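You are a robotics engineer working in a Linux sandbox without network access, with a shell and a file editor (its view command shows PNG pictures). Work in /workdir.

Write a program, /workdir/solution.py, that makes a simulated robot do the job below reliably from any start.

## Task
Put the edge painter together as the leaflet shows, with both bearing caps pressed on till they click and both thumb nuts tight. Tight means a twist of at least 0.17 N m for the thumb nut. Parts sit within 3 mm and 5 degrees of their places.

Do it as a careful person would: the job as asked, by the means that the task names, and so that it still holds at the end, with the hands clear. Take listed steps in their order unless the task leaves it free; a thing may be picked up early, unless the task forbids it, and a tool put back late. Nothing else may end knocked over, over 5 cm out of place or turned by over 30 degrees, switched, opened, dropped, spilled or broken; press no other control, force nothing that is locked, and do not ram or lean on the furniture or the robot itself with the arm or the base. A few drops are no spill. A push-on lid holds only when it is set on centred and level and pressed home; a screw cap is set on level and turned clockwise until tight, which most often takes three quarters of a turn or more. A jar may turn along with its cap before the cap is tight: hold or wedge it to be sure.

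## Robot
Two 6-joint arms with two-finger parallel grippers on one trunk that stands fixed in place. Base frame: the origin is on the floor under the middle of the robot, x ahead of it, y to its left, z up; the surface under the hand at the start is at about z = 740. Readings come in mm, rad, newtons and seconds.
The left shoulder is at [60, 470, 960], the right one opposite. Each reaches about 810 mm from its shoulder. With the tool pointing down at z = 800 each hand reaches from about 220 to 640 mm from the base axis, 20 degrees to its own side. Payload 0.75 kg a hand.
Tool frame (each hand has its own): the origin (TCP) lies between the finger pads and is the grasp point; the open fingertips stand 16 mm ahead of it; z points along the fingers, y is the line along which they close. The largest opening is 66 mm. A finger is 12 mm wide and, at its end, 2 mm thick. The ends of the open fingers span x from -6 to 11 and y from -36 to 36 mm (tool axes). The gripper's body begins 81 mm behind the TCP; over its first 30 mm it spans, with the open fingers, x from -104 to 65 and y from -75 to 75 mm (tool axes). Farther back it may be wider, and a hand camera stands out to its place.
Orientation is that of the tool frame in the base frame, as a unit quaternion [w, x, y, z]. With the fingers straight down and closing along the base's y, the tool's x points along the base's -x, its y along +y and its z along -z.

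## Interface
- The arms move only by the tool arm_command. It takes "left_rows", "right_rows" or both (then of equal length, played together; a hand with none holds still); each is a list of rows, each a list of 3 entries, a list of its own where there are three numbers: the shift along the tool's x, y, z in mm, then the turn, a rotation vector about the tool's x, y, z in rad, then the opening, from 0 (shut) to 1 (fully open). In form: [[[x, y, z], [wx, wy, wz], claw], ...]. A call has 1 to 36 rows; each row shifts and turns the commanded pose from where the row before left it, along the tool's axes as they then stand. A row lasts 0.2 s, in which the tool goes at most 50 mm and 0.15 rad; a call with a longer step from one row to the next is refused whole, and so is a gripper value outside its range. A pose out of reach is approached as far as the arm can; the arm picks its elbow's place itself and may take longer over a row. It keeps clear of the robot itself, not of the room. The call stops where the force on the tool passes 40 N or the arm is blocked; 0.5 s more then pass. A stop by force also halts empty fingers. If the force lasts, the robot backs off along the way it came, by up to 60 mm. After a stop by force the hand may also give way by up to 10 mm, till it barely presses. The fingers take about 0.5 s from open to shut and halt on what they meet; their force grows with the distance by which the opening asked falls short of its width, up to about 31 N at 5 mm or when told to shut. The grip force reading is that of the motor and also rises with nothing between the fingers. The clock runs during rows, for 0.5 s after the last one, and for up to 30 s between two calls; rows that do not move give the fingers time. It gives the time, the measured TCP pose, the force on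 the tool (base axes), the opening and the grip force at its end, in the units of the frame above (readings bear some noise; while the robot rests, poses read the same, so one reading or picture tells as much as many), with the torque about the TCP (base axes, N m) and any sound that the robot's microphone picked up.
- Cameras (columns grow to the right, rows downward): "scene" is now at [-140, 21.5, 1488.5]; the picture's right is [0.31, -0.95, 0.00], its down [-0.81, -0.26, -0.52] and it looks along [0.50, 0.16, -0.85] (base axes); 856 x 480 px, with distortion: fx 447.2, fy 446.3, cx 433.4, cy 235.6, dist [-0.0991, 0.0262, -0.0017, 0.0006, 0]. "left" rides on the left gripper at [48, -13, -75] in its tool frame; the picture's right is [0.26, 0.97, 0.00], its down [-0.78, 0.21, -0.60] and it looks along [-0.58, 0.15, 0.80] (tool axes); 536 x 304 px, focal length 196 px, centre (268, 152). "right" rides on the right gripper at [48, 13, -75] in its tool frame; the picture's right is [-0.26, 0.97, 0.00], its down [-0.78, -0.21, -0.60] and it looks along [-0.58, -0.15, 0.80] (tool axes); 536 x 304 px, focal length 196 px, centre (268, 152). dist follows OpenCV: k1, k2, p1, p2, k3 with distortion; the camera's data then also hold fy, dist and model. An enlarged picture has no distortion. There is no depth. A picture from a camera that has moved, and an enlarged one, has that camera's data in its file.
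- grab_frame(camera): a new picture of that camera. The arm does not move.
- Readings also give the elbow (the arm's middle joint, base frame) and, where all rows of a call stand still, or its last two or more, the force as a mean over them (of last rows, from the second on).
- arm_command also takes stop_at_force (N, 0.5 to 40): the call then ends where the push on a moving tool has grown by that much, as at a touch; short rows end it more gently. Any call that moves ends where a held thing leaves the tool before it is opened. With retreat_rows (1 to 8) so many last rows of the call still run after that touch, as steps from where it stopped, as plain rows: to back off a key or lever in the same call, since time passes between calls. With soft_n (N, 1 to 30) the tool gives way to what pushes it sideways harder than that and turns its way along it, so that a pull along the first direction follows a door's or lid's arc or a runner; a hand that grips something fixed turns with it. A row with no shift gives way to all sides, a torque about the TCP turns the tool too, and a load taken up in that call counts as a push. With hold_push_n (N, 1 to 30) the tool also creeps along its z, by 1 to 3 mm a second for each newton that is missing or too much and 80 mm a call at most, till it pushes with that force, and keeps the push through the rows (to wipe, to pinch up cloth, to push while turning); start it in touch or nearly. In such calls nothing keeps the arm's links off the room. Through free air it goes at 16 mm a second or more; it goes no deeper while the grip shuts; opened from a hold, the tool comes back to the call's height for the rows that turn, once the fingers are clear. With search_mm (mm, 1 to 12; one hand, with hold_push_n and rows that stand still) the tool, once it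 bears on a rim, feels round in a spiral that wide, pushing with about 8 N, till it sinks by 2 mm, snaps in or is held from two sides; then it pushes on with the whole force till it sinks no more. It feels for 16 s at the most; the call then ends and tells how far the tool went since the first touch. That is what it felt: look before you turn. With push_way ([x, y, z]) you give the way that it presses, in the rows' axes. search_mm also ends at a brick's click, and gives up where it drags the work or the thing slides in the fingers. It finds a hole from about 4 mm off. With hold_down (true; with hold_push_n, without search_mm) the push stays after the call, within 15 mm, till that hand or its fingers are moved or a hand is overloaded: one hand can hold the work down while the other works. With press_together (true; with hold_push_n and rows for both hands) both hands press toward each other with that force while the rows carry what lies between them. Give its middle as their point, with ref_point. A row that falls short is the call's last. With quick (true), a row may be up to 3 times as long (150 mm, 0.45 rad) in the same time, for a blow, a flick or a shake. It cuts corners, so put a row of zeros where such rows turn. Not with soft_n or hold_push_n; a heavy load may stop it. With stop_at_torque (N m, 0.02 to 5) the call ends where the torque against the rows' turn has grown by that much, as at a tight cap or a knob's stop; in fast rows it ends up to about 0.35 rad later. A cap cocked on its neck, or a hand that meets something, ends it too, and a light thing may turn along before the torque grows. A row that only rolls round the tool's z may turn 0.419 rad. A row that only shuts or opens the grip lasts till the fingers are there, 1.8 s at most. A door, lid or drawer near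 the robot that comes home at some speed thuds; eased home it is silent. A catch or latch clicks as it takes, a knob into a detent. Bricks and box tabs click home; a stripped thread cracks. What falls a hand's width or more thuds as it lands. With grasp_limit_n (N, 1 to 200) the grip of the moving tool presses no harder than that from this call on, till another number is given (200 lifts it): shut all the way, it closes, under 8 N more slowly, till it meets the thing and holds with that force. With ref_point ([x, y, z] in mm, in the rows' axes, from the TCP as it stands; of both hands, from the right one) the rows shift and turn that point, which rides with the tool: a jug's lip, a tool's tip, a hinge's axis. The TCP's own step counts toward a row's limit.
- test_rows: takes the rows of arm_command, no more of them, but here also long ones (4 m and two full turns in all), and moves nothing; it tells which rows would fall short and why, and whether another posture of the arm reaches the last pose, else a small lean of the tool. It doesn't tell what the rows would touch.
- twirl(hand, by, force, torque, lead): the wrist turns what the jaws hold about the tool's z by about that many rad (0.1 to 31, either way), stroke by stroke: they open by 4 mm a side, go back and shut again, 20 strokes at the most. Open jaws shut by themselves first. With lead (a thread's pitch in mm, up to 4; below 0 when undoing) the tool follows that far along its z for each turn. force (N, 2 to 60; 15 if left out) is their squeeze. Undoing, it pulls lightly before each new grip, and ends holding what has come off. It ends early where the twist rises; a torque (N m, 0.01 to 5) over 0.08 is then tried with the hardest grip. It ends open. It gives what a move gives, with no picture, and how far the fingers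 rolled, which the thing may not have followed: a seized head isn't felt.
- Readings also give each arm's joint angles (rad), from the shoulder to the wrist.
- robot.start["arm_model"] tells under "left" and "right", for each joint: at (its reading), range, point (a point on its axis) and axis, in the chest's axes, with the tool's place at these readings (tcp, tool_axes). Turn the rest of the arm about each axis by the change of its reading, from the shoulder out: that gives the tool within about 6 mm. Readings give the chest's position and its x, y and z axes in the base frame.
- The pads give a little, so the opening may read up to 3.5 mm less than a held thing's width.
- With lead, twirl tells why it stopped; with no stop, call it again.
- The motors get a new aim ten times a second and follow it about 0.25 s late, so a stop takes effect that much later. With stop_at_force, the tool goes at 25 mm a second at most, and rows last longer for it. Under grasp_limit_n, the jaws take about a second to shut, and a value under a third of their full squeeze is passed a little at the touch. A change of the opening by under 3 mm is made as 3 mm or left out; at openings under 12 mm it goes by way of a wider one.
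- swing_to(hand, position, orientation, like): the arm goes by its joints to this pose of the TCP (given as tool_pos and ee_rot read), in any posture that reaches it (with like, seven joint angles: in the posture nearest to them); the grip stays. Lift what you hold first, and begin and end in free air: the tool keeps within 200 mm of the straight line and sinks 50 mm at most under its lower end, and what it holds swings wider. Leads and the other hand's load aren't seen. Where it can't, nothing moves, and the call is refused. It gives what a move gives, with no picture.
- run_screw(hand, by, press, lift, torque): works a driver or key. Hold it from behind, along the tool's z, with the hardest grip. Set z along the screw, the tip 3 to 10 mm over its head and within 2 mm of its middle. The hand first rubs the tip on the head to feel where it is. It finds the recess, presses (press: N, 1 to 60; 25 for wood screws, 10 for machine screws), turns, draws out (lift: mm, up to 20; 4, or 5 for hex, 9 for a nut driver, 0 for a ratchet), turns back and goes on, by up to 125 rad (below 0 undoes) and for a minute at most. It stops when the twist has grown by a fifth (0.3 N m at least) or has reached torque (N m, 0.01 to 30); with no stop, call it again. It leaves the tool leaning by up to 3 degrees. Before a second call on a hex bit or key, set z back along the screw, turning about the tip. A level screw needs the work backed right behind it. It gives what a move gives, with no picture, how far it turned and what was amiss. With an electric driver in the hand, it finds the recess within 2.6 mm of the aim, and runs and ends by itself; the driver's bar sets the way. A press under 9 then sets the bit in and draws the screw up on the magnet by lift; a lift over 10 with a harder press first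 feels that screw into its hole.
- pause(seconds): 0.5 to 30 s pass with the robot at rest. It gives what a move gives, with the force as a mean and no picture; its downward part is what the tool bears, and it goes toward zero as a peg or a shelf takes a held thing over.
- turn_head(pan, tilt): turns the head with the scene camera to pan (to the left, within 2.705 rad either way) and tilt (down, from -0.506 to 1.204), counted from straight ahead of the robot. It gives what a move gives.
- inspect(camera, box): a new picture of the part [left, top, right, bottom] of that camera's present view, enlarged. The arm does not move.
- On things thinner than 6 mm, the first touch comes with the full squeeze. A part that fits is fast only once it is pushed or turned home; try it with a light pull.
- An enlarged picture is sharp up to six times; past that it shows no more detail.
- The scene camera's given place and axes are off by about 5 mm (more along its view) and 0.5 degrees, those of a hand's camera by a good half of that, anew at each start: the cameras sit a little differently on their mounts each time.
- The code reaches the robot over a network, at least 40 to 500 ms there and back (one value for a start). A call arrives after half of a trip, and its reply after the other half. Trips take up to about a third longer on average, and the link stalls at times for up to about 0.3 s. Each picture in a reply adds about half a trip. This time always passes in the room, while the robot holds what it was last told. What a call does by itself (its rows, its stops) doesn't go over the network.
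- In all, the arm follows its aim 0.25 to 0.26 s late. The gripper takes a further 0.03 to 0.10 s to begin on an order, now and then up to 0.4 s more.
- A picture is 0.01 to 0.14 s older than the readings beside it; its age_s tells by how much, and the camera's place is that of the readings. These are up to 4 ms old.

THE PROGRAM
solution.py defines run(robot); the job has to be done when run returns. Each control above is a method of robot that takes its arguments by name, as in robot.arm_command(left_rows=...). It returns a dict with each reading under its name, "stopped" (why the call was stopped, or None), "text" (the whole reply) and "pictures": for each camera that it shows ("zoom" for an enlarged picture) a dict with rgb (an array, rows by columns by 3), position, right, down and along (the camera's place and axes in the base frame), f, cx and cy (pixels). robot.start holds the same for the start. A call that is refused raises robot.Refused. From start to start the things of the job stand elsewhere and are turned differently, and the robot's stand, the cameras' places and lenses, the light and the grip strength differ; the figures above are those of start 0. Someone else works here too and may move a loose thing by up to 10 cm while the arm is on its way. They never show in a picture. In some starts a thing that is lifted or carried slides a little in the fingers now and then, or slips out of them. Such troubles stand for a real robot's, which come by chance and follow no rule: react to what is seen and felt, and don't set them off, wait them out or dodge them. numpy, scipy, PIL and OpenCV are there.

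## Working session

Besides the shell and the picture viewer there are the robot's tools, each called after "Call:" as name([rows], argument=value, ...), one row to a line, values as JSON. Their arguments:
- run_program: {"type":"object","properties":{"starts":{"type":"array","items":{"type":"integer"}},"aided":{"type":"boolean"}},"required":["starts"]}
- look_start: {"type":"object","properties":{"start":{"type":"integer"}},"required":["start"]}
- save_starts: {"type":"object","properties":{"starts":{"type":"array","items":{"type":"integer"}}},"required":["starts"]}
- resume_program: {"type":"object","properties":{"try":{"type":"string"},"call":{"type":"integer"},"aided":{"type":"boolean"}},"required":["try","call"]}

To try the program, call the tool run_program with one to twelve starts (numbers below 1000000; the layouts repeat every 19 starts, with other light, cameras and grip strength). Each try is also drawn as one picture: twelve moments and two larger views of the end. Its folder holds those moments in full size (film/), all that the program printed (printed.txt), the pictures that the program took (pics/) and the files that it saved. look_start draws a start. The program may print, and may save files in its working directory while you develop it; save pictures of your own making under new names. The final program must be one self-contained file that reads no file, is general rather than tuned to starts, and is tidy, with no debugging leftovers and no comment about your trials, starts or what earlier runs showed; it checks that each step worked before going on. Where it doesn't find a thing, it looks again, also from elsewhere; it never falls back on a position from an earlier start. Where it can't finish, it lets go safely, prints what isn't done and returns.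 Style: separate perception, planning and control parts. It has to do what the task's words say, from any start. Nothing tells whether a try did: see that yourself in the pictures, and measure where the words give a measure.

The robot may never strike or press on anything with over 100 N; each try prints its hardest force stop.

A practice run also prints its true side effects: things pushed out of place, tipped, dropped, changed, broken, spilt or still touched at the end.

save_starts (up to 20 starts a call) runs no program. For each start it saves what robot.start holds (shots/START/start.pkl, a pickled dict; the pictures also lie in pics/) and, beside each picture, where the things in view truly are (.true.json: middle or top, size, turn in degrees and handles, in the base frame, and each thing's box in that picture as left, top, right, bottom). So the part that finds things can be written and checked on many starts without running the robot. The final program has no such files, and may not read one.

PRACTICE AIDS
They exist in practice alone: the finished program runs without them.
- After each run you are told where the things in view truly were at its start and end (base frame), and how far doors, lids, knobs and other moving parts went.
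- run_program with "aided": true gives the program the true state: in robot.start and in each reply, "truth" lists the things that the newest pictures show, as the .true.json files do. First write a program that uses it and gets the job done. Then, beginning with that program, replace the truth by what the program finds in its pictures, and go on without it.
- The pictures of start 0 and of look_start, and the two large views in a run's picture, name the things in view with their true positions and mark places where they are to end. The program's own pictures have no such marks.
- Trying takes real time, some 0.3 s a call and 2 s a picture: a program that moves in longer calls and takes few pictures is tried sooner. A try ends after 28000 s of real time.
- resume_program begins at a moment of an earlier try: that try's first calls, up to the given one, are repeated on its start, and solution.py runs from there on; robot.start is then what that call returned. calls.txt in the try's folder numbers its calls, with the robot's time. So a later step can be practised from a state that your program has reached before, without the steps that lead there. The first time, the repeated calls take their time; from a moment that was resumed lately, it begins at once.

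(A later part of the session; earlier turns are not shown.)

```bash
cd /workdir && cat src/a_geom.py src/b_kin.py src/c_shape.py
```

```text
"""Assembles the edge painter with two soft arms that are guided by their hand cameras.

Lengths are in mm and angles in rad; a pose is a 4 x 4 matrix. The file has five parts: geometry,
models of the things, perception, planning and control; the job itself comes last.
"""
import itertools

import cv2
import numpy as np
from scipy.spatial import ConvexHull
from scipy.spatial.transform import Rotation

# ======================================================================== geometry

DEG = np.pi / 180
EX, EY, EZ = np.eye(3)


def rot(vector):
    """Rotation matrix of a rotation vector."""
    return cv2.Rodrigues(np.asarray(vector, float))[0]


def rotvec(matrix):
    return Rotation.from_matrix(matrix[:3, :3]).as_rotvec()


def pose(position=(0, 0, 0), rotation=None):
    result = np.eye(4)
    result[:3, 3] = position
    if rotation is not None:
        result[:3, :3] = rotation
    return result


def turn(axis, angle):
    return pose(rotation=rot(axis * angle))


def shift(x=0.0, y=0.0, z=0.0):
    return pose((x, y, z))


def inv(p):
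    return pose(-p[:3, :3].T @ p[:3, 3], p[:3, :3].T)


def apply(p, points):
    """The points as seen from outside the pose, or from outside each of many poses."""
    return np.asarray(points, float) @ np.swapaxes(p[..., :3, :3], -1, -2) + (p[..., None, :3, 3] if p.ndim > 2 else p[:3, 3])


def nudged(p, step):
    """The pose shifted by step[:3] and turned about its own origin by step[3:], in outer axes."""
    return pose(p[:3, 3] + step[:3], rot(step[3:]) @ p[:3, :3])


def offset(p, reference):
    """The step for which nudged(reference, step) is p."""
    return np.r_[p[:3, 3] - reference[:3, 3], rotvec(p[:3, :3] @ reference[:3, :3].T)]


def spread(shifts, degrees, axes=np.eye(4)):
    """Covariance of a step, from its standard deviations along and about the axes of a pose."""
    both = np.kron(np.eye(2), axes[:3, :3])
    return both @ np.diag(np.r_[shifts * np.ones(3), degrees * np.full(3, DEG)] ** 2) @ both.T


def unit(v):
    return v / np.maximum(np.linalg.norm(v, axis=-1, keepdims=True), 1e-9)


def norm(v):
    return float(np.linalg.norm(v))


def heading(v):
    return float(np.arctan2(v[1], v[0]))


def angle_between(a, b):
    return float(np.arccos(np.clip(unit(a) @ unit(b), -1, 1)))


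def corners(low, high):
    return np.array(list(itertools.product(*zip(low, high))), float)


def grid(low, high, step):
    """Points of the plane z = 0, in rows of equal y."""
    return np.stack(np.meshgrid(*(np.arange(a, b + 1e-6, step) for a, b in zip(low, high)), 0.0), -1)[:, :, 0]


class Linkage:
    """Kinematics of one arm. Its joints: base yaw, shoulder, elbow, forearm roll, wrist pitch, tool roll."""
    UPPER, CRANK, FORE, HAND = np.hypot(300, 60), np.arctan2(60, 300), 300.0, 200.0
    LOW = np.array([-2.9, -1.7, 0.5, -1.9, 0.2, -2.98])
    HIGH = np.array([2.9, 1.17, 2.9, 1.9, 2.13, 2.98])

    def __init__(self, hand):
        self.side = 1.0 if hand == "left" else -1.0
        self.shoulder = np.array([60.0, 470.0 * self.side, 960.0])

    def _frames(self, q):
        """A point on each joint's axis, the axes, and the pose of the tool."""
        base = rot(-self.side * q[0] * EZ)
        fore = base @ rot((q[1] + q[2]) * EY)
        rolled = fore @ rot(-self.side * q[3] * EZ)
        tool = rolled @ rot(q[4] * EY) @ rot(-self.side * q[5] * EZ)
        elbow = self.shoulder + self.UPPER * (base @ rot((q[1] + self.CRANK) * EY))[:, 2]
        wrist = elbow + self.FORE * fore[:, 2]
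        points = np.array([self.shoulder, self.shoulder, elbow, wrist, wrist, wrist])
        axes = np.array([-self.side * EZ, base[:, 1], base[:, 1], -self.side * fore[:, 2], rolled[:, 1], -self.side * tool[:, 2]])
        return points, axes, pose(wrist + self.HAND * tool[:, 2], tool)

    def tool(self, q):
        return self._frames(q)[2]

    def jacobian(self, q):
        points, axes, tool = self._frames(q)
        return np.hstack([np.cross(axes, tool[:3, 3] - points), axes]).T

    def loads(self, q):
        """Roughly the torque (N m) that gravity puts on each joint."""
        points, axes, tool = self._frames(q)
        middles = (points[1:4] + np.vstack([points[2:4], tool[:3, 3]])) / 2
        torques = np.zeros(6)
        for weight, middle, carriers in zip((7.8, 7.8, 8.8), middles, (2, 3, 5)):
            lever = middle - points
            torques[:carriers] += 1e-3 * weight * (axes[:, 1] * lever[:, 0] - axes[:, 0] * lever[:, 1])[:carriers]
        return torques

    def joints(self, tools):
        """The joint angles for one or many poses of the tool, with the elbow up; NaN where the arm is too short."""
        x, y, z = np.moveaxis(tools[..., :3, 3] - self.HAND * tools[..., :3, 2] - self.shoulder, -1, 0)
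        span, yaw, slope = np.sqrt(x * x + y * y + z * z), np.arctan2(y, x), np.arctan2(np.hypot(x, y), z)
        with np.errstate(invalid="ignore"):
            upper = slope - np.arccos((self.UPPER ** 2 + span ** 2 - self.FORE ** 2) / (2 * self.UPPER * span))
            fore = slope + np.arccos((self.FORE ** 2 + span ** 2 - self.UPPER ** 2) / (2 * self.FORE * span))
        cy, sy, cf, sf = np.cos(yaw), np.sin(yaw), np.cos(fore), np.sin(fore)
        axes = np.array([[cy * cf, sy * cf, -sf], [-sy, cy, 0 * cy], [cy * sf, sy * sf, cf]])
        m = np.moveaxis(axes, (0, 1), (-2, -1)) @ tools[..., :3, :3]
        return np.stack([-self.side * yaw, upper - self.CRANK, fore - upper + self.CRANK,
                         -self.side * np.arctan2(m[..., 1, 2], m[..., 0, 2]), np.arccos(m[..., 2, 2].clip(-1, 1)),
                         -self.side * np.arctan2(m[..., 2, 1], -m[..., 2, 0])], -1)

    def allows(self, q, margin=0.0):
        return ((q > self.LOW + margin) & (q < self.HIGH - margin)).all(-1)

# ======================================================================== models

class Shape:
    """A rigid thing: sample points on its edges, and convex solids that block the view and the way.

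    An edge sample holds its place, its direction, the normals of the two faces that meet there, the
    radius by which it is rounded, a weight and a kind.
    """
    EDGE, BARREL, LINE = 0, 1, 2

    def __init__(self, spacing):
        self.spacing = spacing
        self.samples = np.zeros((0, 15))
        self.solids = []
        self.skin = np.zeros((0, 3))

    def _add(self, points, along, first, second, radius, weight, kind):
        block = np.zeros((len(points), 15))
        for k, column in enumerate((points, along, first, second)):
            block[:, 3 * k:3 * k + 3] = column
        block[:, 12:] = radius, weight, kind
        self.samples = np.vstack([self.samples, block])

    def edge(self, a, b, first, second, radius=0.0, weight=1.0, kind=EDGE, trim=0.6):
        a, b = np.asarray(a, float), np.asarray(b, float)
        length = norm(b - a)
        count = max(1, round((length - 2 * trim) / self.spacing))
        along = (b - a) / length
        places = trim + (np.arange(count) + 0.5) / count * (length - 2 * trim)
        inward = radius * (np.asarray(first) + second) / (1 + np.dot(first, second)) if kind == self.EDGE else 0
        self._add(a - inward + places[:, None] * along, along, first, second, radius, weight, kind)

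    def ring(self, centre, axis, radius, hole=False, weight=1.0, rounding=0.0):
        """The rim of a round face that looks along axis, or of a hole in such a face."""
        count = max(10, round(2 * np.pi * radius / self.spacing))
        u = unit(np.cross(axis, EX if abs(axis[0]) < 0.9 else EY))
        angles = np.arange(count)[:, None] * 2 * np.pi / count
        out = np.cos(angles) * u + np.sin(angles) * np.cross(axis, u)
        side = -out if hole else out
        self._add(centre + radius * out - rounding * (side + axis), np.cross(axis, out), axis, side, rounding, weight, self.EDGE)

    def solid(self, points, shrink=0.15):
        """The hull of the points. It hides things only where they lie deeper behind it than shrink."""
        hull = ConvexHull(points)
        planes = np.unique(hull.equations.round(5), axis=0)
        self.solids.append(np.column_stack([planes, planes[:, 3] + shrink]))
        pairs = {tuple(sorted(np.delete(face, k))) for face, near, plane in zip(hull.simplices, hull.neighbors, hull.equations)
                 for k in range(3) if not np.allclose(plane, hull.equations[near[k]], atol=1e-4)}
        lines = [np.linspace(a, b, min(2 + int(norm(b - a) / 5), 14)) for a, b in hull.points[sorted(pairs)]]
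        self.skin = np.unique(np.vstack([self.skin] + lines).round(2), axis=0)

    def join(self, other, place, edges=True):
        """Takes in another shape that stands at a pose."""
        r, t = place[:3, :3], place[:3, 3]
        if edges:
            s = other.samples
            self.samples = np.vstack([self.samples, np.hstack([apply(place, s[:, :3]), s[:, 3:6] @ r.T, s[:, 6:9] @ r.T,
                                                               s[:, 9:12] @ r.T, s[:, 12:]])])
        for planes in other.solids:
            normals = planes[:, :3] @ r.T
            self.solids.append(np.hstack([normals, planes[:, 3:] - (normals @ t)[:, None]]))
        self.skin = np.vstack([self.skin, apply(place, other.skin)])
        return self

    def block(self, low, high, shrink=0.15):
        self.solid(corners(low, high), shrink)

    def prism(self, outline, axis, start, end, radius=0.0, weights=(1, 1, 1), corner=0.0):
        """Edges of an outline (anticlockwise about the axis) drawn out from start to end.

        The weights are those of the edges at the start, along the axis and at the end.
        """
        w = np.eye(3)[axis]
        points = np.asarray(outline, float) @ np.eye(3)[[(axis + 1) % 3, (axis + 2) % 3]]
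        following = np.roll(points, -1, 0)
        normals = unit(np.cross(following - points, w))
        for k, (a, b, n) in enumerate(zip(points, following, normals)):
            for level, facing, weight in ((start, -w, weights[0]), (end, w, weights[2])):
                if weight and norm(b - a) > 2 * corner + 1.5:
                    self.edge(a + level * w, b + level * w, facing, n, radius, weight, trim=0.6 + 0.7 * max(corner, radius))
            if weights[1] and np.cross(normals[k - 1], n) @ w > 0:
                self.edge(a + start * w, a + end * w, normals[k - 1], n, max(corner, radius), weights[1], trim=0.6 + radius)

    def box(self, low, high, radius=0.0, weights=(1, 1, 1), corner=0.0):
        outline = [(low[0], low[1]), (high[0], low[1]), (high[0], high[1]), (low[0], high[1])]
        self.prism(outline, 2, low[2], high[2], radius, weights, corner)
        self.block(low, high, 0.15 + 0.45 * max(radius, corner))

    def cylinder(self, start, end, radius, weights=(1, 1, 1), rounding=0.0):
        start, end = np.asarray(start, float), np.asarray(end, float)
        axis = unit(end - start)
        for centre, facing, weight in ((start, -axis, weights[0]), (end, axis, weights[2])):
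            if weight:
                self.ring(centre, facing, radius, weight=weight, rounding=rounding)
        if weights[1]:
            for side in (1, -1):
                self.edge(start, end, 0, 0, side * radius, weights[1], self.BARREL, 0.5 + rounding)
        u = unit(np.cross(axis, EX if abs(axis[0]) < 0.9 else EY))
        rim = np.array([rot(axis * k * np.pi / 6) @ u * radius for k in range(12)])
        self.solid(np.vstack([start + rim, end + rim]), 0.1 + 0.4 * rounding)

    def seen_from(self, eye):
        """Places, directions, weights and kinds of the samples that face the eye, and which are outlines."""
        s = self.samples
        points, along, first, second = s[:, 0:3], s[:, 3:6], s[:, 6:9], s[:, 9:12]
        radius, weight, kind = s[:, 12:13], s[:, 13], s[:, 14]
        sight = unit(eye - points)
        a, b = (first * sight).sum(1), (second * sight).sum(1)
        across = unit(np.cross(along, sight))
        middle = unit(first + second)
        outline = (kind == self.BARREL) | ((kind == self.EDGE) & (np.minimum(a, b) < 0.06))
        sign = np.where((across * middle).sum(1) < 0, -1.0, 1.0)[:, None]
        points = points + radius * np.where(outline[:, None], across * sign, middle)
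        facing = (kind != self.EDGE) | (np.maximum(a, b) > 0.1)
        facing &= np.abs((along * sight).sum(1)) < 0.97
        weight = weight * np.where((kind == self.EDGE) & ~outline, 0.6 / (1 + radius[:, 0]) ** 2, 1.0)
        return points[facing], along[facing], weight[facing], kind[facing], outline[facing]

    def _planes(self):
        return np.vstack(self.solids), np.cumsum([0] + [len(s) for s in self.solids[:-1]])

    def distance(self, points):
        """How far the nearest of the points is from the solids at least; below zero if it lies inside."""
        outside = np.maximum(self.skin.min(0) - points, points - self.skin.max(0)).max(1)
        near = points[outside < 12]
        if not len(near):
            return outside.min()
        planes, starts = self._planes()
        return np.maximum.reduceat(near @ planes[:, :3].T + planes[:, 3], starts, 1).min()

    def clearance(self, other, place):
        """The room between this shape and another that stands at a pose."""
        return min(self.distance(apply(place, other.skin)), other.distance(apply(inv(place), self.skin)))

    def hides(self, points, eye):
        """Whether the solids stand between each point and the eye."""
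        hidden = np.zeros(len(points), bool)
        if self.solids and len(points):
            planes, starts = self._planes()
            here = points @ planes[:, :3].T + planes[:, 4]
            there = eye @ planes[:, :3].T + planes[:, 4]
            crossing = here / np.where(np.abs(here - there) < 1e-9, 1e-9, here - there)
            enter = np.where(here > 0, np.where(there > 0, 2.0, crossing), 0.0)
            leave = np.where((here <= 0) & (there > 0), crossing, 1.0)
            hidden = (np.maximum.reduceat(enter, starts, 1) < np.minimum.reduceat(leave, starts, 1)).any(1)
        return hidden
```

```bash
cd /workdir && cat src/d_parts.py src/f_world.py
```

```text
def bearing_posts(shape, half, inner, outer, foot, top, slot):
    """Two posts across the y axis, each with a slot for the roller's axle that ends at the height slot."""
    outline = [(foot, -half), (top, -half), (top, -3.5), (slot, -3.5), (slot, 3.5), (top, 3.5), (top, half), (foot, half)]
    for near, far in ((inner, outer), (-outer, -inner)):
        shape.prism(outline, 1, near, far, 0.5)
        shape.block((-half, near, 0), (half, far, slot), 0.4)
        for side in (1, -1):
            shape.block((3.5 * side, near, 0), (half * side, far, top), 0.4)


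def frame_shape():
    shape = Shape(2.0)
    shape.box((-80, -42, 0), (80, 42, 12), 1.0, (0.6, 1, 1))
    bearing_posts(shape, 15, 18.5, 28.5, 12, 45.5, 35.5)
    for k in (1, -1):
        for x in (9, -9):
            shape.cylinder((x, 23.5 * k, 45.5), (x, 23.5 * k, 52), 1.5, (0, 0.4, 0.3), 1.0)
        shape.cylinder((62 * k, 28 * k, 12), (62 * k, 28 * k, 50), 8, (0.3, 1, 1.5))
        shape.cylinder((62 * k, 28 * k, 50), (62 * k, 28 * k, 65), 2.9, (0, 1, 0.5), 1.5)
        shape.box((31 * k - 2, -15, 12), (31 * k + 2, 15, 16), 0.3, (0.3, 0.5, 1))
    return shape


def trough_shape():
    shape = Shape(1.5)
    shape.prism([(-28, -18), (28, -18), (28, 18), (-28, 18)], 2, 0, 22, 1.0, corner=3)
    shape.prism([(-25, -15), (-25, 15), (25, 15), (25, -15)], 2, 0, 22, 0.8, (0, 0, 1), 1.5)
    for k in (1, -1):
        shape.block((25 * k, -16, 0), (28 * k, 16, 22), 0.6)
        shape.block((-26, 15 * k, 0), (26, 18 * k, 22), 0.6)
    shape.block((-26, -16, 0), (26, 16, 3), 0.6)
    return shape


def wiper_shape():
    shape = Shape(1.0)
    shape.prism([(0, -8.5), (22, -8.5), (22, 8.5), (0, 8.5), (0, 2), (9, 2), (9, -2), (0, -2)], 1, -14.5, 14.5, 0.4)
    shape.block((-8.5, -14.5, 9), (8.5, 14.5, 22), 0.35)
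    for k in (1, -1):
        shape.block((2 * k, -14.5, 0), (8.5 * k, 14.5, 22), 0.35)
    return shape


def roller_shape():
    shape = Shape(1.5)
    shape.cylinder((0, -12, 0), (0, 12, 0), 16.1, rounding=1.0)
    for k in (1, -1):
        shape.cylinder((0, 12 * k, 0), (0, 17.2 * k, 0), 4, (0.5, 1, 0.5), 0.5)
        shape.cylinder((0, 17.2 * k, 0), (0, 28 * k, 0), 2.95, (0, 1, 1), 0.3)
    return shape


def cradle_shape():
    shape = Shape(1.5)
    shape.box((-25, -30, 0), (25, 30, 4.7), 0.8, (0.6, 1, 1))
    bearing_posts(shape, 12, 20, 28.2, 4.7, 27.7, 21)
    return shape


def cap_shape():
    shape = Shape(0.8)
    shape.box((-15, -5, -6), (15, 5, 6), 0.3, corner=2)
    for x in (9, -9):
        shape.ring(np.array([x, 0, -6]), -EZ, 2.4, True, 0.4)
    return shape


def deck_shape():
    shape = Shape(2.0)
    for k in (1, -1):
        outline = k * np.array([(30, -17, 0), (76.3, -17, 0), (76.3, 40.8, 0), (48, 40.8, 0), (48, 17, 0), (30, 17, 0)])
        for a, b in zip(outline, outline[1:]):
            out = unit(np.cross(b - a, EZ))
            shape.edge(a + 3 * EZ, b + 3 * EZ, EZ, out, trim=3)
            shape.edge(a, b, -EZ, out, weight=0.3, trim=3)
        shape.edge((14.2 * k, -13, 3), (14.2 * k, 13, 3), EZ, -k * EX)
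        shape.ring(np.array([62 * k, 28 * k, 3]), EZ, 3.2, True, 1.5)
        shape.block((14.2 * k, -17, 0), (76.3 * k, 17, 3))
        shape.block((48 * k, 0, 0), (76.3 * k, 40.8 * k, 3))
        shape.box((-30, 15.35 * k - 1.65, 0), (30, 15.35 * k + 1.65, 16.7), 0.4, (0.3, 1, 1))
    return shape


def nut_shape():
    shape = Shape(0.8)
    shape.cylinder((0, 0, -7), (0, 0, 7), 10.9, rounding=0.6)
    for k in (1, -1):
        shape.ring(7 * k * EZ, k * EZ, 3.3, True)
    return shape


def mat_shape(whole):
    """The cutting mat of this workplace, about its middle, and the two mats beside it.

    Either their far and side outlines, or the outlines and lines as far as nothing is likely to lie on them.
    """
    shape = Shape(5.0)
    for low, high, first in ((-240, 240, -180), (270, 750, 310), (-780, -300, -720)):
        shape.prism([(-200, low), (200, low), (200, high), (-200, high)], 2, -1, 0, weights=(0, 0, 1))
        for x in (-188, *range(-170, 140, 50)):
            shape.edge((x, low + 14, 0), (x, high - 14, 0), EZ, EZ, kind=Shape.LINE)
        for y in (low + 12, high - 12, *range(first, high - 15, 50)):
            shape.edge((-186, y, 0), (160, y, 0), EZ, EZ, kind=Shape.LINE)
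    x, y, kind = shape.samples[:, [0, 1, 14]].T
    shape.samples = shape.samples[(kind == Shape.EDGE) & (x > -150) if whole else (x < 165) & (y > -345) & (y < 420)]
    return shape


def plate_shape():
    """The plate on which the robot's arms stand, in the base frame."""
    shape = Shape(1.0)
    shape.block((-100, -700, 780), (195, 700, 800))
    return shape


class Gripper:
    """The hand, in the axes of its tool."""
    TIP, TIP_HALF_WIDTH, WIDEST = np.array([4.1, 0.0, 15.35]), 4.7, 66.0
    _shapes = {}

    @classmethod
    def shape(cls, gap):
        gap = round(gap * 5) / 5
        if gap not in cls._shapes:
            shape = cls._shapes[gap] = Shape(1.5)
            for side in (1, -1):
                cls._add_finger(shape, side, gap)
            shape.block((-104, -75, -120), (65, 75, -81), 25)
            shape.block((-50, -50, -250), (50, 50, -120))
        return cls._shapes[gap]

    @staticmethod
    def _add_finger(shape, side, gap):
        def point(x, z, thickness=0.0):
            return np.array([x, side * (gap / 2 - 0.2 + 0.098 * (15.35 - z) + thickness), z])

        front, back, heel = point(8.7, 15.35), point(-0.55, 15.35), point(-21.95, -45)
        outer, knuckle = point(8.7, 15.35, 3.5), point(19.7, -32.75, 15.7)
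        for a, b, weight in ((front, back, 2), (back, heel, 1), (outer, outer + 0.6 * (knuckle - outer), 1),
                             (point(1.5, 2), point(10.3, -37.1), 0.5)):
            shape.edge(a, b, 0, 0, 0, weight, Shape.BARREL)
        shape.solid([front, back, outer, point(-0.55, 15.35, 2), point(-24.5, -53), point(-24.5, -53, 19), point(19.7, -32.75),
                     knuckle, point(17.6, -53), point(17.6, -53, 19)], -1.0)
        shape.block(point(9.6, -37, 0.5), point(25.6, -53, 20), -0.5)
        shape.block(point(-24, -50), point(20, -81, 19))


class Pinch:
    """A way to hold a thing, from any side round the line along which the fingers close.

    The fingers aim at a point. reach tells how far past it their tips may go: toward the bottom and the other three
    sides in turn, or one figure for all sides. Only a pinch that fits can put the thing on its seat.
    """

    def __init__(self, close, width, point, reach, dislike=0.0, fits=True):
        self.close, self.width, self.point, self.reach, self.dislike = close, width, point, reach, dislike
        self.misfit = 0.0 if fits else np.inf

    def grips(self):
        """Poses of the tool in the thing's axes."""
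        bottom = -EZ if abs(self.close[2]) < 0.5 else -EX
        sides = [rot(self.close * k * np.pi / 2) @ bottom for k in range(4)]
        for step, close in itertools.product(range(48), (self.close, -self.close)):
            ahead = rot(self.close * step * np.pi / 24) @ bottom
            axes = np.column_stack([np.cross(close, ahead), close, ahead])
            depth = self.reach if np.isscalar(self.reach) else min(
                (room - Gripper.TIP_HALF_WIDTH * abs(side @ axes[:, 0])) / (side @ ahead)
                for side, room in zip(sides, self.reach) if side @ ahead > 0.55)
            yield pose(self.point + depth * ahead - axes @ Gripper.TIP, axes)


class Kind:
    """What is known of one kind of thing.

    colour: its brightness, redness and yellowness against the mat's, and their tolerances. rests: its poses on the
    table, the likeliest first; it may be put down in the first few, its stages. twins: turns after which it looks the
    same. axle: the axis about which it is round.
    """

    def __init__(self, name, shape, colour, rests, pinches=(), stages=1, twins=(np.eye(4), turn(EZ, np.pi)), axle=None):
        self.name, self.shape, self.colour, self.twins, self.axle = name, shape, np.array(colour), twins, axle
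        self.rests = [shift(z=-apply(r, shape.skin)[:, 2].min()) @ r for r in rests]
        self.stages = self.rests[:stages]
        self.radius = np.linalg.norm(shape.skin[:, :2], axis=1).max()
        pairs = [(grip, pinch) for pinch in pinches for grip in pinch.grips()]
        self.grips = np.array([grip for grip, _ in pairs])
        self.widths, self.dislikes, self.misfits = (np.array([getattr(pinch, name) for _, pinch in pairs]) for name in ("width", "dislike", "misfit"))

    def box(self, place, margin):
        """The corners of a box round it at a pose."""
        return apply(place, corners(self.shape.skin.min(0) - margin, self.shape.skin.max(0) + margin))

    def headings(self, rest):
        """The turns about the vertical in which it looks different in this rest."""
        up = rest[2, :3]
        if self.axle is not None and abs(self.axle @ up) > 0.9:
            return [0.0]
        halved = self.axle is not None or (abs(up[2]) > 0.9 and len(self.twins) > 1)
        return np.arange(0, np.pi if halved else 2 * np.pi, min(4 / self.radius, np.pi / 14))


UPRIGHT, ON_SIDE, ON_END, OVERTURNED = np.eye(4), turn(EX, np.pi / 2), turn(EY, np.pi / 2), turn(EX, np.pi)
BLUE, WHITE = ((-0.1, -0.28, -0.34), (0.6, 0.13, 0.13)), ((0.55, 0.09, 0.09), (0.35, 0.13, 0.13))
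RED, BLACK = ((-0.3, 1.1, 0.2), (0.9, 0.55, 0.3)), ((-1.0, 0.12, 0.12), (0.72, 0.2, 0.22))
BRASS, WOOD = ((-0.1, 0.33, 1.1), (1.0, 0.2, 0.48)), ((-0.15, 0.37, 0.8), (0.6, 0.15, 0.33))
IN_CRADLE = shift(z=24)

FRAME = Kind("frame", frame_shape(), BLUE, [UPRIGHT], [
    Pinch(EY, 57, (0, 0, 30), (6, 8, 6, 8)), *(Pinch(EX, 30, (0, y, 32), (6, 4, 6, 4), 3.0, False) for y in (23.5, -23.5))])
TROUGH = Kind("trough", trough_shape(), WHITE, [UPRIGHT, ON_SIDE, OVERTURNED], [
    Pinch(EX, 56, (0, 0, 12), (4, 10, 6, 10)), Pinch(EY, 36, (0, 0, 11), (6, 10, 6, 10), fits=False)], 2)
WIPER = Kind("wiper", wiper_shape(), RED, [UPRIGHT, ON_END, ON_SIDE, OVERTURNED], [
    Pinch(EX, 17, (0, 0, 13), (5, 9, 6, 9)), Pinch(EY, 29, (0, 0, 15), (4, 5, 4, 5), 0.2)], 3)
ROLLER = Kind("roller", roller_shape(), BRASS, [UPRIGHT], [
    Pinch(EY, 24, (0, 0, 0), -7.0), Pinch(EX, 32, (0, 0, 0), (6, 9, 6, 9), 3.0, False)], axle=EY)
CRADLE = Kind("cradle", cradle_shape(), WOOD, [UPRIGHT])
FULL_CRADLE = Kind("cradle", cradle_shape().join(ROLLER.shape, IN_CRADLE), WOOD, [UPRIGHT])
CAP = Kind("bearing cap", cap_shape(), BLACK, [ON_SIDE, UPRIGHT, OVERTURNED], [
    Pinch(EX, 30, (0, 0, 0), (3.5, 2.8, 3.5, 2.8)), Pinch(EY, 10, (0, 0, 0), (3.5, 10, 3.5, 10), 0.5, False),
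    Pinch(EZ, 12, (0, 0, 0), (10, 2.8, 10, 2.8), 0.5, False)], 2)
DECK = Kind("deck", deck_shape(), WHITE, [UPRIGHT], [
    Pinch(EY, 34, (0, 0, 10), (0.5, 20, 4, 20)), *(Pinch(EY, 34, (x, 0, 9), (6, 10, 4, 10), 2.0, False) for x in (20, -20))])
NUT = Kind("thumb nut", nut_shape(), BRASS, [UPRIGHT, ON_SIDE], [
    Pinch(rot(EZ * k * np.pi / 4) @ EY, 22, (0, 0, 0), (4, 7, 4, 7)) for k in range(4)], twins=(UPRIGHT, OVERTURNED), axle=EZ)
MAT, MAT_OUTLINE, PLATE = mat_shape(False), mat_shape(True), plate_shape()

SEATS = {TROUGH: [shift(z=12)], WIPER: [shift(26.5, 0, 24), shift(-26.5, 0, 24)], ROLLER: [shift(z=38.5)],
         CAP: [shift(0, 23.5, 51.5), shift(0, -23.5, 51.5)], DECK: [shift(z=50)], NUT: [shift(62, 28, 60), shift(-62, -28, 60)]}
ENTRY = {TROUGH: 33.5, WIPER: 10.0, ROLLER: 10.0, CAP: 6.5, DECK: 15.0, NUT: 12.0}  # height over the seat at which it meets the frame
THREAD_LENGTH, THREAD_PITCH = 6.3, 1.0


# ======================================================================== perception: what is where

class Trouble(Exception):
    """A step did not work."""


class Thing:
    """One part. It is loose on the table, in a hand, seated on the frame at the pose seat, or lost and without a pose."""

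    def __init__(self, kind):
        self.kind, self.pose, self.covariance = kind, None, None
        self.seat, self.held = None, False
        self.seen, self.examined = False, False
        self.empty_places = []

    def put(self, place, millimetres, degrees):
        """Notes that it stands at a pose, as surely as the figures say."""
        self.pose, self.covariance = place, spread((millimetres, millimetres, 0.1), (0.1, 0.1, degrees))

    @property
    def loose(self):
        return self.pose is not None and self.seat is None and not self.held


class World:
    """The workplace: the mat, the parts, and the room that they leave."""
    TABLE = 740.0

    def __init__(self):
        self.mat = None
        self.frame, self.cradle, self.roller, self.deck, self.trough, self.wiper = map(Thing, (FRAME, CRADLE, ROLLER, DECK, TROUGH, WIPER))
        self.caps, self.nuts = [Thing(CAP), Thing(CAP)], [Thing(NUT), Thing(NUT)]
        self.things = [self.frame, self.cradle, self.roller, self.deck, self.trough, self.wiper, *self.nuts, *self.caps]

    def assembly(self, without=None):
        """The frame with what is seated on it, as one shape."""
        shape = Shape(FRAME.shape.spacing).join(FRAME.shape, np.eye(4))
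        for thing in self.things:
            if thing.seat is not None and thing is not without:
                shape.join(thing.kind.shape, thing.seat)
        return shape

    def standing(self, without=None):
        """The things that stand on the table, each with its shape."""
        return [(thing, self.assembly(without) if thing is self.frame else thing.kind.shape)
                for thing in self.things if thing.loose and thing is not without]

    def room(self, points):
        """How far each point keeps from the table, the robot's base plate, the leaflets and the neighbours' work."""
        x, y, z = np.moveaxis(apply(inv(self.mat), points), -1, 0)
        plate = np.maximum(points[..., 0] - 195, points[..., 2] - 850)
        return np.minimum.reduce([z, plate, 0.8 * (170 + 0.72 * z - x), np.maximum(302 - y, z - 32),
                                  np.maximum(y + 351, z - 35), np.maximum(y + 395, z - 62)])

    def clearance(self, shape, place, standing):
        """The room that a shape at a pose has among the standing things."""
        return min([shape.clearance(other, inv(place) @ thing.pose) for thing, other in standing], default=np.inf)
```

```bash
cd /workdir && cat src/e_fit.py src/g_calib.py
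```

```text
# ======================================================================== perception: fitting models to pictures

class Picture:
    """A picture without distortion, with its lens and the pose that the robot gives for its camera."""

    def __init__(self, data):
        self.rgb = np.asarray(data["rgb"], np.float32)
        self.f = float(data["f"])
        self.centre = np.array([data["cx"], data["cy"]], float) - 0.5
        u, _, v = np.linalg.svd(np.column_stack([data["right"], data["down"], data["along"]]))
        self.camera = pose(data["position"], u @ v)
        self.size = np.array(self.rgb.shape[1::-1])
        if data.get("dist") is not None:
            lens = np.array([[self.f, 0, self.centre[0]], [0, data.get("fy", self.f), self.centre[1]], [0, 0, 1]])
            ideal = lens.copy()
            ideal[1, 1] = self.f
            self.rgb = cv2.undistort(self.rgb, lens, np.asarray(data["dist"], float), None, ideal)
        self.tone = 16 * np.sqrt(cv2.GaussianBlur(self.rgb, (0, 0), 0.6).clip(0) + 4)
        self.drift = np.eye(4)
        self._evidence = {}

    def project(self, points):
        """Pixels of points that are given in the camera's axes."""
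        return self.centre + self.f * points[..., :2] / np.maximum(points[..., 2:], 1.0)

    def rays(self, pixels):
        flat = (np.asarray(pixels, float) - self.centre) / self.f
        return np.concatenate([flat, np.ones(flat.shape[:-1] + (1,))], -1)

    def contains(self, pixels, margin=0):
        return ((pixels >= margin) & (pixels <= self.size - 1 - margin)).all(-1)

    def sample(self, image, pixels):
        grid = pixels.reshape(len(pixels), -1, 2).astype(np.float32)
        values = cv2.remap(image, grid, None, cv2.INTER_LINEAR, borderMode=cv2.BORDER_REPLICATE)
        return values.reshape(pixels.shape[:-1] + image.shape[2:])

    def evidence(self, reach):
        """For each of eight directions, a map of how clearly an edge of that direction runs within reach."""
        if reach not in self._evidence:
            right, down = (cv2.Sobel(self.tone, cv2.CV_32F, *d, scale=1 / 8) for d in ((1, 0), (0, 1)))
            slopes = [np.linalg.norm(np.cos(a) * down - np.sin(a) * right, axis=2) for a in np.arange(8) * np.pi / 8]
            disc = cv2.getStructuringElement(cv2.MORPH_ELLIPSE, (2 * (reach // 2) + 1,) * 2)
            maps = []
            for k in range(8):
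                edge = cv2.GaussianBlur(slopes[k] - 1.5 * slopes[k - 4], (0, 0), 0.8).clip(0)
                edge = cv2.GaussianBlur(cv2.dilate(edge ** 2 / (edge ** 2 + 2.5 ** 2), disc), (0, 0), 0.5 * reach)
                maps.append(edge - 0.6 * cv2.blur(edge, (8 * reach + 1,) * 2))
            self._evidence[reach] = np.pad(np.array(maps), ((0, 0), (1, 1), (1, 1)))
        return self._evidence[reach]

    def agreement(self, views, points, along, weight, reach):
        """How well edge samples agree with the picture when each of many poses carries them into the camera's axes."""
        maps, scores = self.evidence(reach), []
        points, along = points.astype(np.float32), along.astype(np.float32)
        for part in np.array_split(views.astype(np.float32), 1 + len(views) * len(points) // 200000):
            seen, way = part[:, :3, :3] @ points.T + part[:, :3, 3:], part[:, :3, :3] @ along.T
            flat = seen[:, :2] / np.maximum(seen[:, 2:], 1.0)
            way = way[:, :2] - flat * way[:, 2:]
            direction = np.rint(np.arctan2(way[:, 1], way[:, 0]) * (8 / np.pi)).astype(int) % 8
            column, row = ((self.f * flat[:, k] + (self.centre[k] + 1.5)).clip(0, self.size[k] + 1).astype(int) for k in (0, 1))
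            scores.append(maps[direction, row, column] @ weight)
        return np.concatenate(scores) / max(weight.sum(), 1e-6)


class Body:
    """A shape at a pose. With a covariance a fit may move it; a body that is not shown only hides others."""

    def __init__(self, shape, place, covariance=None, shown=True):
        self.shape, self.pose, self.prior, self.shown = shape, place, place, shown
        self.covariance = covariance
        self.information = None if covariance is None else np.linalg.inv(covariance)
        self.support, self.count = 0.0, 0


class Traces:
    """For one picture: the visible edge samples of all bodies, and the edges found across each of them."""
    PEAKS = 5

    def __init__(self, picture, camera, bodies, reach, stride=1):
        self.picture = picture
        to_camera = inv(camera.pose @ picture.drift)
        blockers = bodies + [camera] * (camera.shape is not None)
        eyes = [inv(to_camera @ body.pose)[:3, 3] for body in blockers]
        blocks = []
        for index, body in enumerate(bodies):
            if not body.shown or not len(body.shape.samples):
                continue
            points, along, weight, kind, outline = (c[::stride] for c in body.shape.seen_from(eyes[index]))
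            seen = apply(to_camera @ body.pose, points)
            keep = np.flatnonzero((seen[:, 2] > 25) & picture.contains(picture.project(seen), 3))
            for other, eye in zip(blockers, eyes):
                keep = keep[~other.shape.hides(apply(inv(other.pose) @ body.pose, points[keep]), eye)]
            pixels = picture.project(seen[keep])
            ahead = picture.project(apply(to_camera @ body.pose, points[keep] + 0.1 * along[keep])) - pixels
            apart = np.linalg.norm(ahead, axis=1) * 10 * body.shape.spacing * stride
            blocks.append(np.column_stack([np.full(len(keep), index), points[keep], pixels, unit(ahead),
                                           weight[keep] * np.clip(apart / 4, 0.2, 1.0), kind[keep], outline[keep], along[keep]]))
        table = np.vstack(blocks) if blocks else np.zeros((0, 14))
        self.body, self.points, self.pixels = table[:, 0].astype(int), table[:, 1:4], table[:, 4:6]
        self.along, self.weight = table[:, 6:8], table[:, 8]
        self.across = self.along[:, ::-1] * [1, -1]
        self.line, self.outline, self.direction = table[:, 9] == Shape.LINE, table[:, 10] > 0, table[:, 11:]
        if len(table) and reach:
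            self._search(int(np.ceil(reach)) + 3)

    def _search(self, reach):
        steps = np.arange(-reach, reach + 1.0)
        grid = (self.pixels[:, None, None] + steps[None, :, None, None] * self.across[:, None, None]
                + np.arange(-2.4, 2.5, 1.2)[None, None, :, None] * self.along[:, None, None])
        profile = self.picture.sample(self.picture.tone, grid).mean(2)
        slope = np.linalg.norm(profile[:, 3:-1] - profile[:, 1:-3], axis=2) / 2
        grey = profile.mean(2)
        ridge = 2.5 * (grey[:, 2:-2] - np.maximum(grey[:, 4:], grey[:, :-4]) * 0.5 - (grey[:, 4:] + grey[:, :-4]) * 0.25)
        response = np.where(self.line[:, None], ridge, slope)
        left, mid, right = response[:, :-2], response[:, 1:-1], response[:, 2:]
        height = np.where((mid > left) & (mid >= right), mid.clip(0), 0)
        place = steps[3:-3] + 0.5 * (left - right) / np.minimum(left - 2 * mid + right, -1e-6)
        best = np.argsort(-height, 1)[:, :self.PEAKS + reach // 6]
        height = np.take_along_axis(height, best, 1)
        self.found = np.take_along_axis(place, best, 1).clip(-reach, reach)
        self.strength = height ** 2 / (height ** 2 + 5.0 ** 2) * np.sqrt(height / (height.max(1, keepdims=True) + 1e-6))

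    def linearise(self, camera, bodies):
        """Each sample's shift across its edge since the search, and how that grows as its body or the camera moves."""
        places = np.array([body.pose for body in bodies])[self.body]
        lever = np.einsum("nij,nj->ni", places[:, :3, :3], self.points)
        world = lever + places[:, :3, 3]
        view = camera.pose @ self.picture.drift
        seen = apply(inv(view), world)
        moved = ((self.picture.project(seen) - self.pixels) * self.across).sum(1)
        depth = np.maximum(seen[:, 2:], 1.0)
        gradient = self.picture.f / depth * np.column_stack([self.across, -(self.across * seen[:, :2] / depth).sum(1)])
        gradient = gradient @ view[:3, :3].T
        return (moved, np.hstack([gradient, np.cross(lever, gradient)]),
                -np.hstack([gradient, np.cross(world - camera.pose[:3, 3], gradient)]))

    def match(self, moved, blur):
        """The distance from each sample to the edge that suits it, and the trust in that edge."""
        gaps = self.found - moved[:, None]
        liking = self.strength * np.exp(-0.5 * (gaps / blur) ** 2)
        total = liking.sum(1)
        return (liking * gaps).sum(1) / (total + 1e-9), total / (total + 0.15)


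def fit(pictures, camera, bodies, blurs=(5.0, 3.0, 1.8, 1.1)):
    """Moves the camera and the bodies, as far as their spreads allow, till their edges lie on the pictures' edges.

    All pictures come from the same camera pose. Each body is told which share of its edges was found.
    """
    free = [b for b in [camera] + bodies if b.information is not None]
    slot = {id(b): slice(6 * k, 6 * k + 6) for k, b in enumerate(free)}
    traces, normal = [], np.eye(6 * len(free))
    for blur in blurs:
        traces = [Traces(p, camera, bodies, 2.5 * blur + 1, 2 if blur > 2.5 else 1) for p in pictures]
        traces = [t for t in traces if len(t.body)]
        for _ in range(5):
            normal, right = np.zeros((6 * len(free),) * 2), np.zeros(6 * len(free))
            for b in free:
                normal[slot[id(b)], slot[id(b)]] = b.information
                right[slot[id(b)]] = b.information @ offset(b.prior, b.pose)
            for trace in traces:
                moved, by_body, by_camera = trace.linearise(camera, bodies)
                gap, trust = trace.match(moved, blur)
                jacobian = np.zeros((len(gap), len(right)))
                if id(camera) in slot:
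                    jacobian[:, slot[id(camera)]] = by_camera
                for index, b in enumerate(bodies):
                    if id(b) in slot:
                        jacobian[trace.body == index, slot[id(b)]] = by_body[trace.body == index]
                weighted = jacobian * (trust * trace.weight / blur ** 2)[:, None]
                normal += weighted.T @ jacobian
                right += weighted.T @ gap
            step = np.linalg.solve(normal, right)
            for b in free:
                b.pose = nudged(b.pose, 1.3 * step[slot[id(b)]])
    covariance = np.linalg.inv(normal)
    for b in free:
        b.covariance = covariance[slot[id(b)], slot[id(b)]]
    hits, totals, counts = np.zeros((3, len(bodies)))
    for trace in traces:
        trust = trace.match(trace.linearise(camera, bodies)[0], 0.9)[1]
        hits += np.bincount(trace.body, trust * trace.weight, len(bodies))
        totals += np.bincount(trace.body, trace.weight, len(bodies))
        counts += np.bincount(trace.body, minlength=len(bodies))
    for b, hit, total, count in zip(bodies, hits, totals, counts):
        b.support, b.count = hit / max(total, 1e-6), int(count)
    camera.support, camera.count = hits.sum() / max(totals.sum(), 1e-6), int(counts.sum())


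def scattered(places, covariance, count, random):
    """Poses drawn at random round the given ones."""
    steps = random.multivariate_normal(np.zeros(6), covariance, count * len(places))
    steps[::count] = 0
    result = np.repeat(places, count, 0)
    result[:, :3, :3] = Rotation.from_rotvec(steps[:, 3:]).as_matrix() @ result[:, :3, :3]
    result[:, :3, 3] += steps[:, :3]
    return result


def wide_fit(pictures, camera, bodies, mover, tries=3000):
    """A fit in which the mover, the camera or a body, may be far off. The first picture is searched for it."""
    random = np.random.default_rng(0)
    trace = Traces(pictures[0], camera, bodies, 0)
    own = np.flatnonzero([mover is camera or bodies[k] is mover for k in trace.body])
    if len(own) < 8:
        return fit(pictures, camera, bodies)
    own = own[::1 + len(own) // 400]
    places = np.array([body.pose if mover is camera else np.eye(4) for body in bodies])[trace.body[own]]
    points = np.einsum("nij,nj->ni", places[:, :3, :3], trace.points[own]) + places[:, :3, 3]
    along = np.einsum("nij,nj->ni", places[:, :3, :3], trace.direction[own])
    best = mover.pose[None]
    for scale, count, reach, keep in ((1.2, tries, 6, 24), (0.3, tries // 24, 4, 12), (0.12, tries // 24, 2, 4)):
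        guesses = scattered(best, scale ** 2 * mover.covariance, count, random)
        views = np.linalg.inv(guesses) if mover is camera else inv(camera.pose) @ guesses
        scores = pictures[0].agreement(views, points, along, trace.weight[own], reach)
        if len(best) > 1:
            champions = scores.reshape(-1, count).argmax(1) + count * np.arange(len(best))
            guesses, scores = guesses[champions], scores[champions]
        best = guesses[np.argsort(-scores)[:keep]]
    starts, results = [body.pose for body in bodies], []
    for guess in [mover.pose, *best]:
        for body, start in zip(bodies, starts):
            body.pose = start
        mover.pose = guess
        fit(pictures[:1], camera, bodies, (3.0, 1.8, 1.1))
        miss = offset(mover.pose, mover.prior)
        results.append((mover.support - 0.002 * miss @ mover.information @ miss, [b.pose for b in [camera] + bodies]))
    for body, place in zip([camera] + bodies, max(results, key=lambda result: result[0])[1]):
        body.pose = place
    fit(pictures, camera, bodies, (3.0, 1.8, 1.1))



class Calibration:
    """A Kalman filter for where a tool truly is at given joint readings.

    Its state: the joints' offsets, their bending under load, errors in the poses of the shoulder and of the
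    fingers, and a rest that fades as the arm moves on.
    """
    OFFSETS, BENDING, SHOULDER, FINGERS, REST = slice(0, 6), slice(6, 12), slice(12, 18), slice(18, 24), slice(24, 30)
    REST_SPREAD = spread(0.6, 0.12)

    def __init__(self, linkage):
        self.linkage = linkage
        self.state = np.zeros(30)
        self.covariance = np.diag(np.r_[np.array([0.8, 0.8, 0.8, 2.5, 2.5, 2.5, 0.001, 0.08, 0.15, 0.5, 0.5, 0.001]) * DEG, np.zeros(18)] ** 2)
        for block, covariance in ((self.SHOULDER, spread(5, 0.3)), (self.FINGERS, spread(0.7, 0.2)), (self.REST, self.REST_SPREAD)):
            self.covariance[block, block] = covariance

    def _ends(self, state):
        shoulder = pose(self.linkage.shoulder)
        return nudged(shoulder, state[self.SHOULDER]) @ inv(shoulder), nudged(np.eye(4), state[self.FINGERS])

    def tool(self, q, state=None):
        state = self.state if state is None else state
        before, after = self._ends(state)
        bent = q + state[self.OFFSETS] + state[self.BENDING] * self.linkage.loads(q)
        return nudged(before @ self.linkage.tool(bent) @ after, state[self.REST])

    def rough_joints(self, tools):
        before, after = self._ends(self.state)
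        typical = self.state[self.OFFSETS] + self.state[self.BENDING] * np.array([0, 7, 3.3, 0, 0, 0])
        return self.linkage.joints(inv(before) @ tools @ inv(after)) - typical

    def joints(self, tool):
        """The readings at which the tool has this pose; NaN if it is out of reach."""
        before, after = self._ends(self.state)
        bent = self.linkage.joints(inv(before) @ nudged(tool, -self.state[self.REST]) @ inv(after))
        return bent - self.state[self.OFFSETS] - self.state[self.BENDING] * self.linkage.loads(np.nan_to_num(bent))

    def fade(self, travel):
        kept = np.exp(-travel / 0.5)
        self.state[self.REST] *= kept
        self.covariance[self.REST] *= kept
        self.covariance[:, self.REST] *= kept
        self.covariance[self.REST, self.REST] += (1 - kept ** 2) * self.REST_SPREAD

    def doubt(self, amount):
        self.covariance[self.REST, self.REST] += amount * spread(3, 0.7)

    def _slopes(self, q, mount):
        camera = self.tool(q) @ mount
        return np.column_stack([offset(self.tool(q, self.state + 1e-4 * step) @ mount, camera) * 1e4 for step in np.eye(30)])

    def camera(self, q, mount):
        """The pose of the hand's camera, and its covariance."""
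        slopes = self._slopes(q, mount)
        return self.tool(q) @ mount, slopes @ self.covariance @ slopes.T

    def learn(self, q, mount, camera):
        """Takes in the camera's fitted pose."""
        slopes = self._slopes(q, mount)
        expected = slopes @ self.covariance @ slopes.T
        gain = self.covariance @ slopes.T @ np.linalg.inv(expected)
        for _ in range(3):
            self.state += gain @ offset(camera.pose, self.tool(q) @ mount)
        self.covariance -= gain @ (expected - camera.covariance) @ gain.T
        self.covariance = (self.covariance + self.covariance.T) / 2
```

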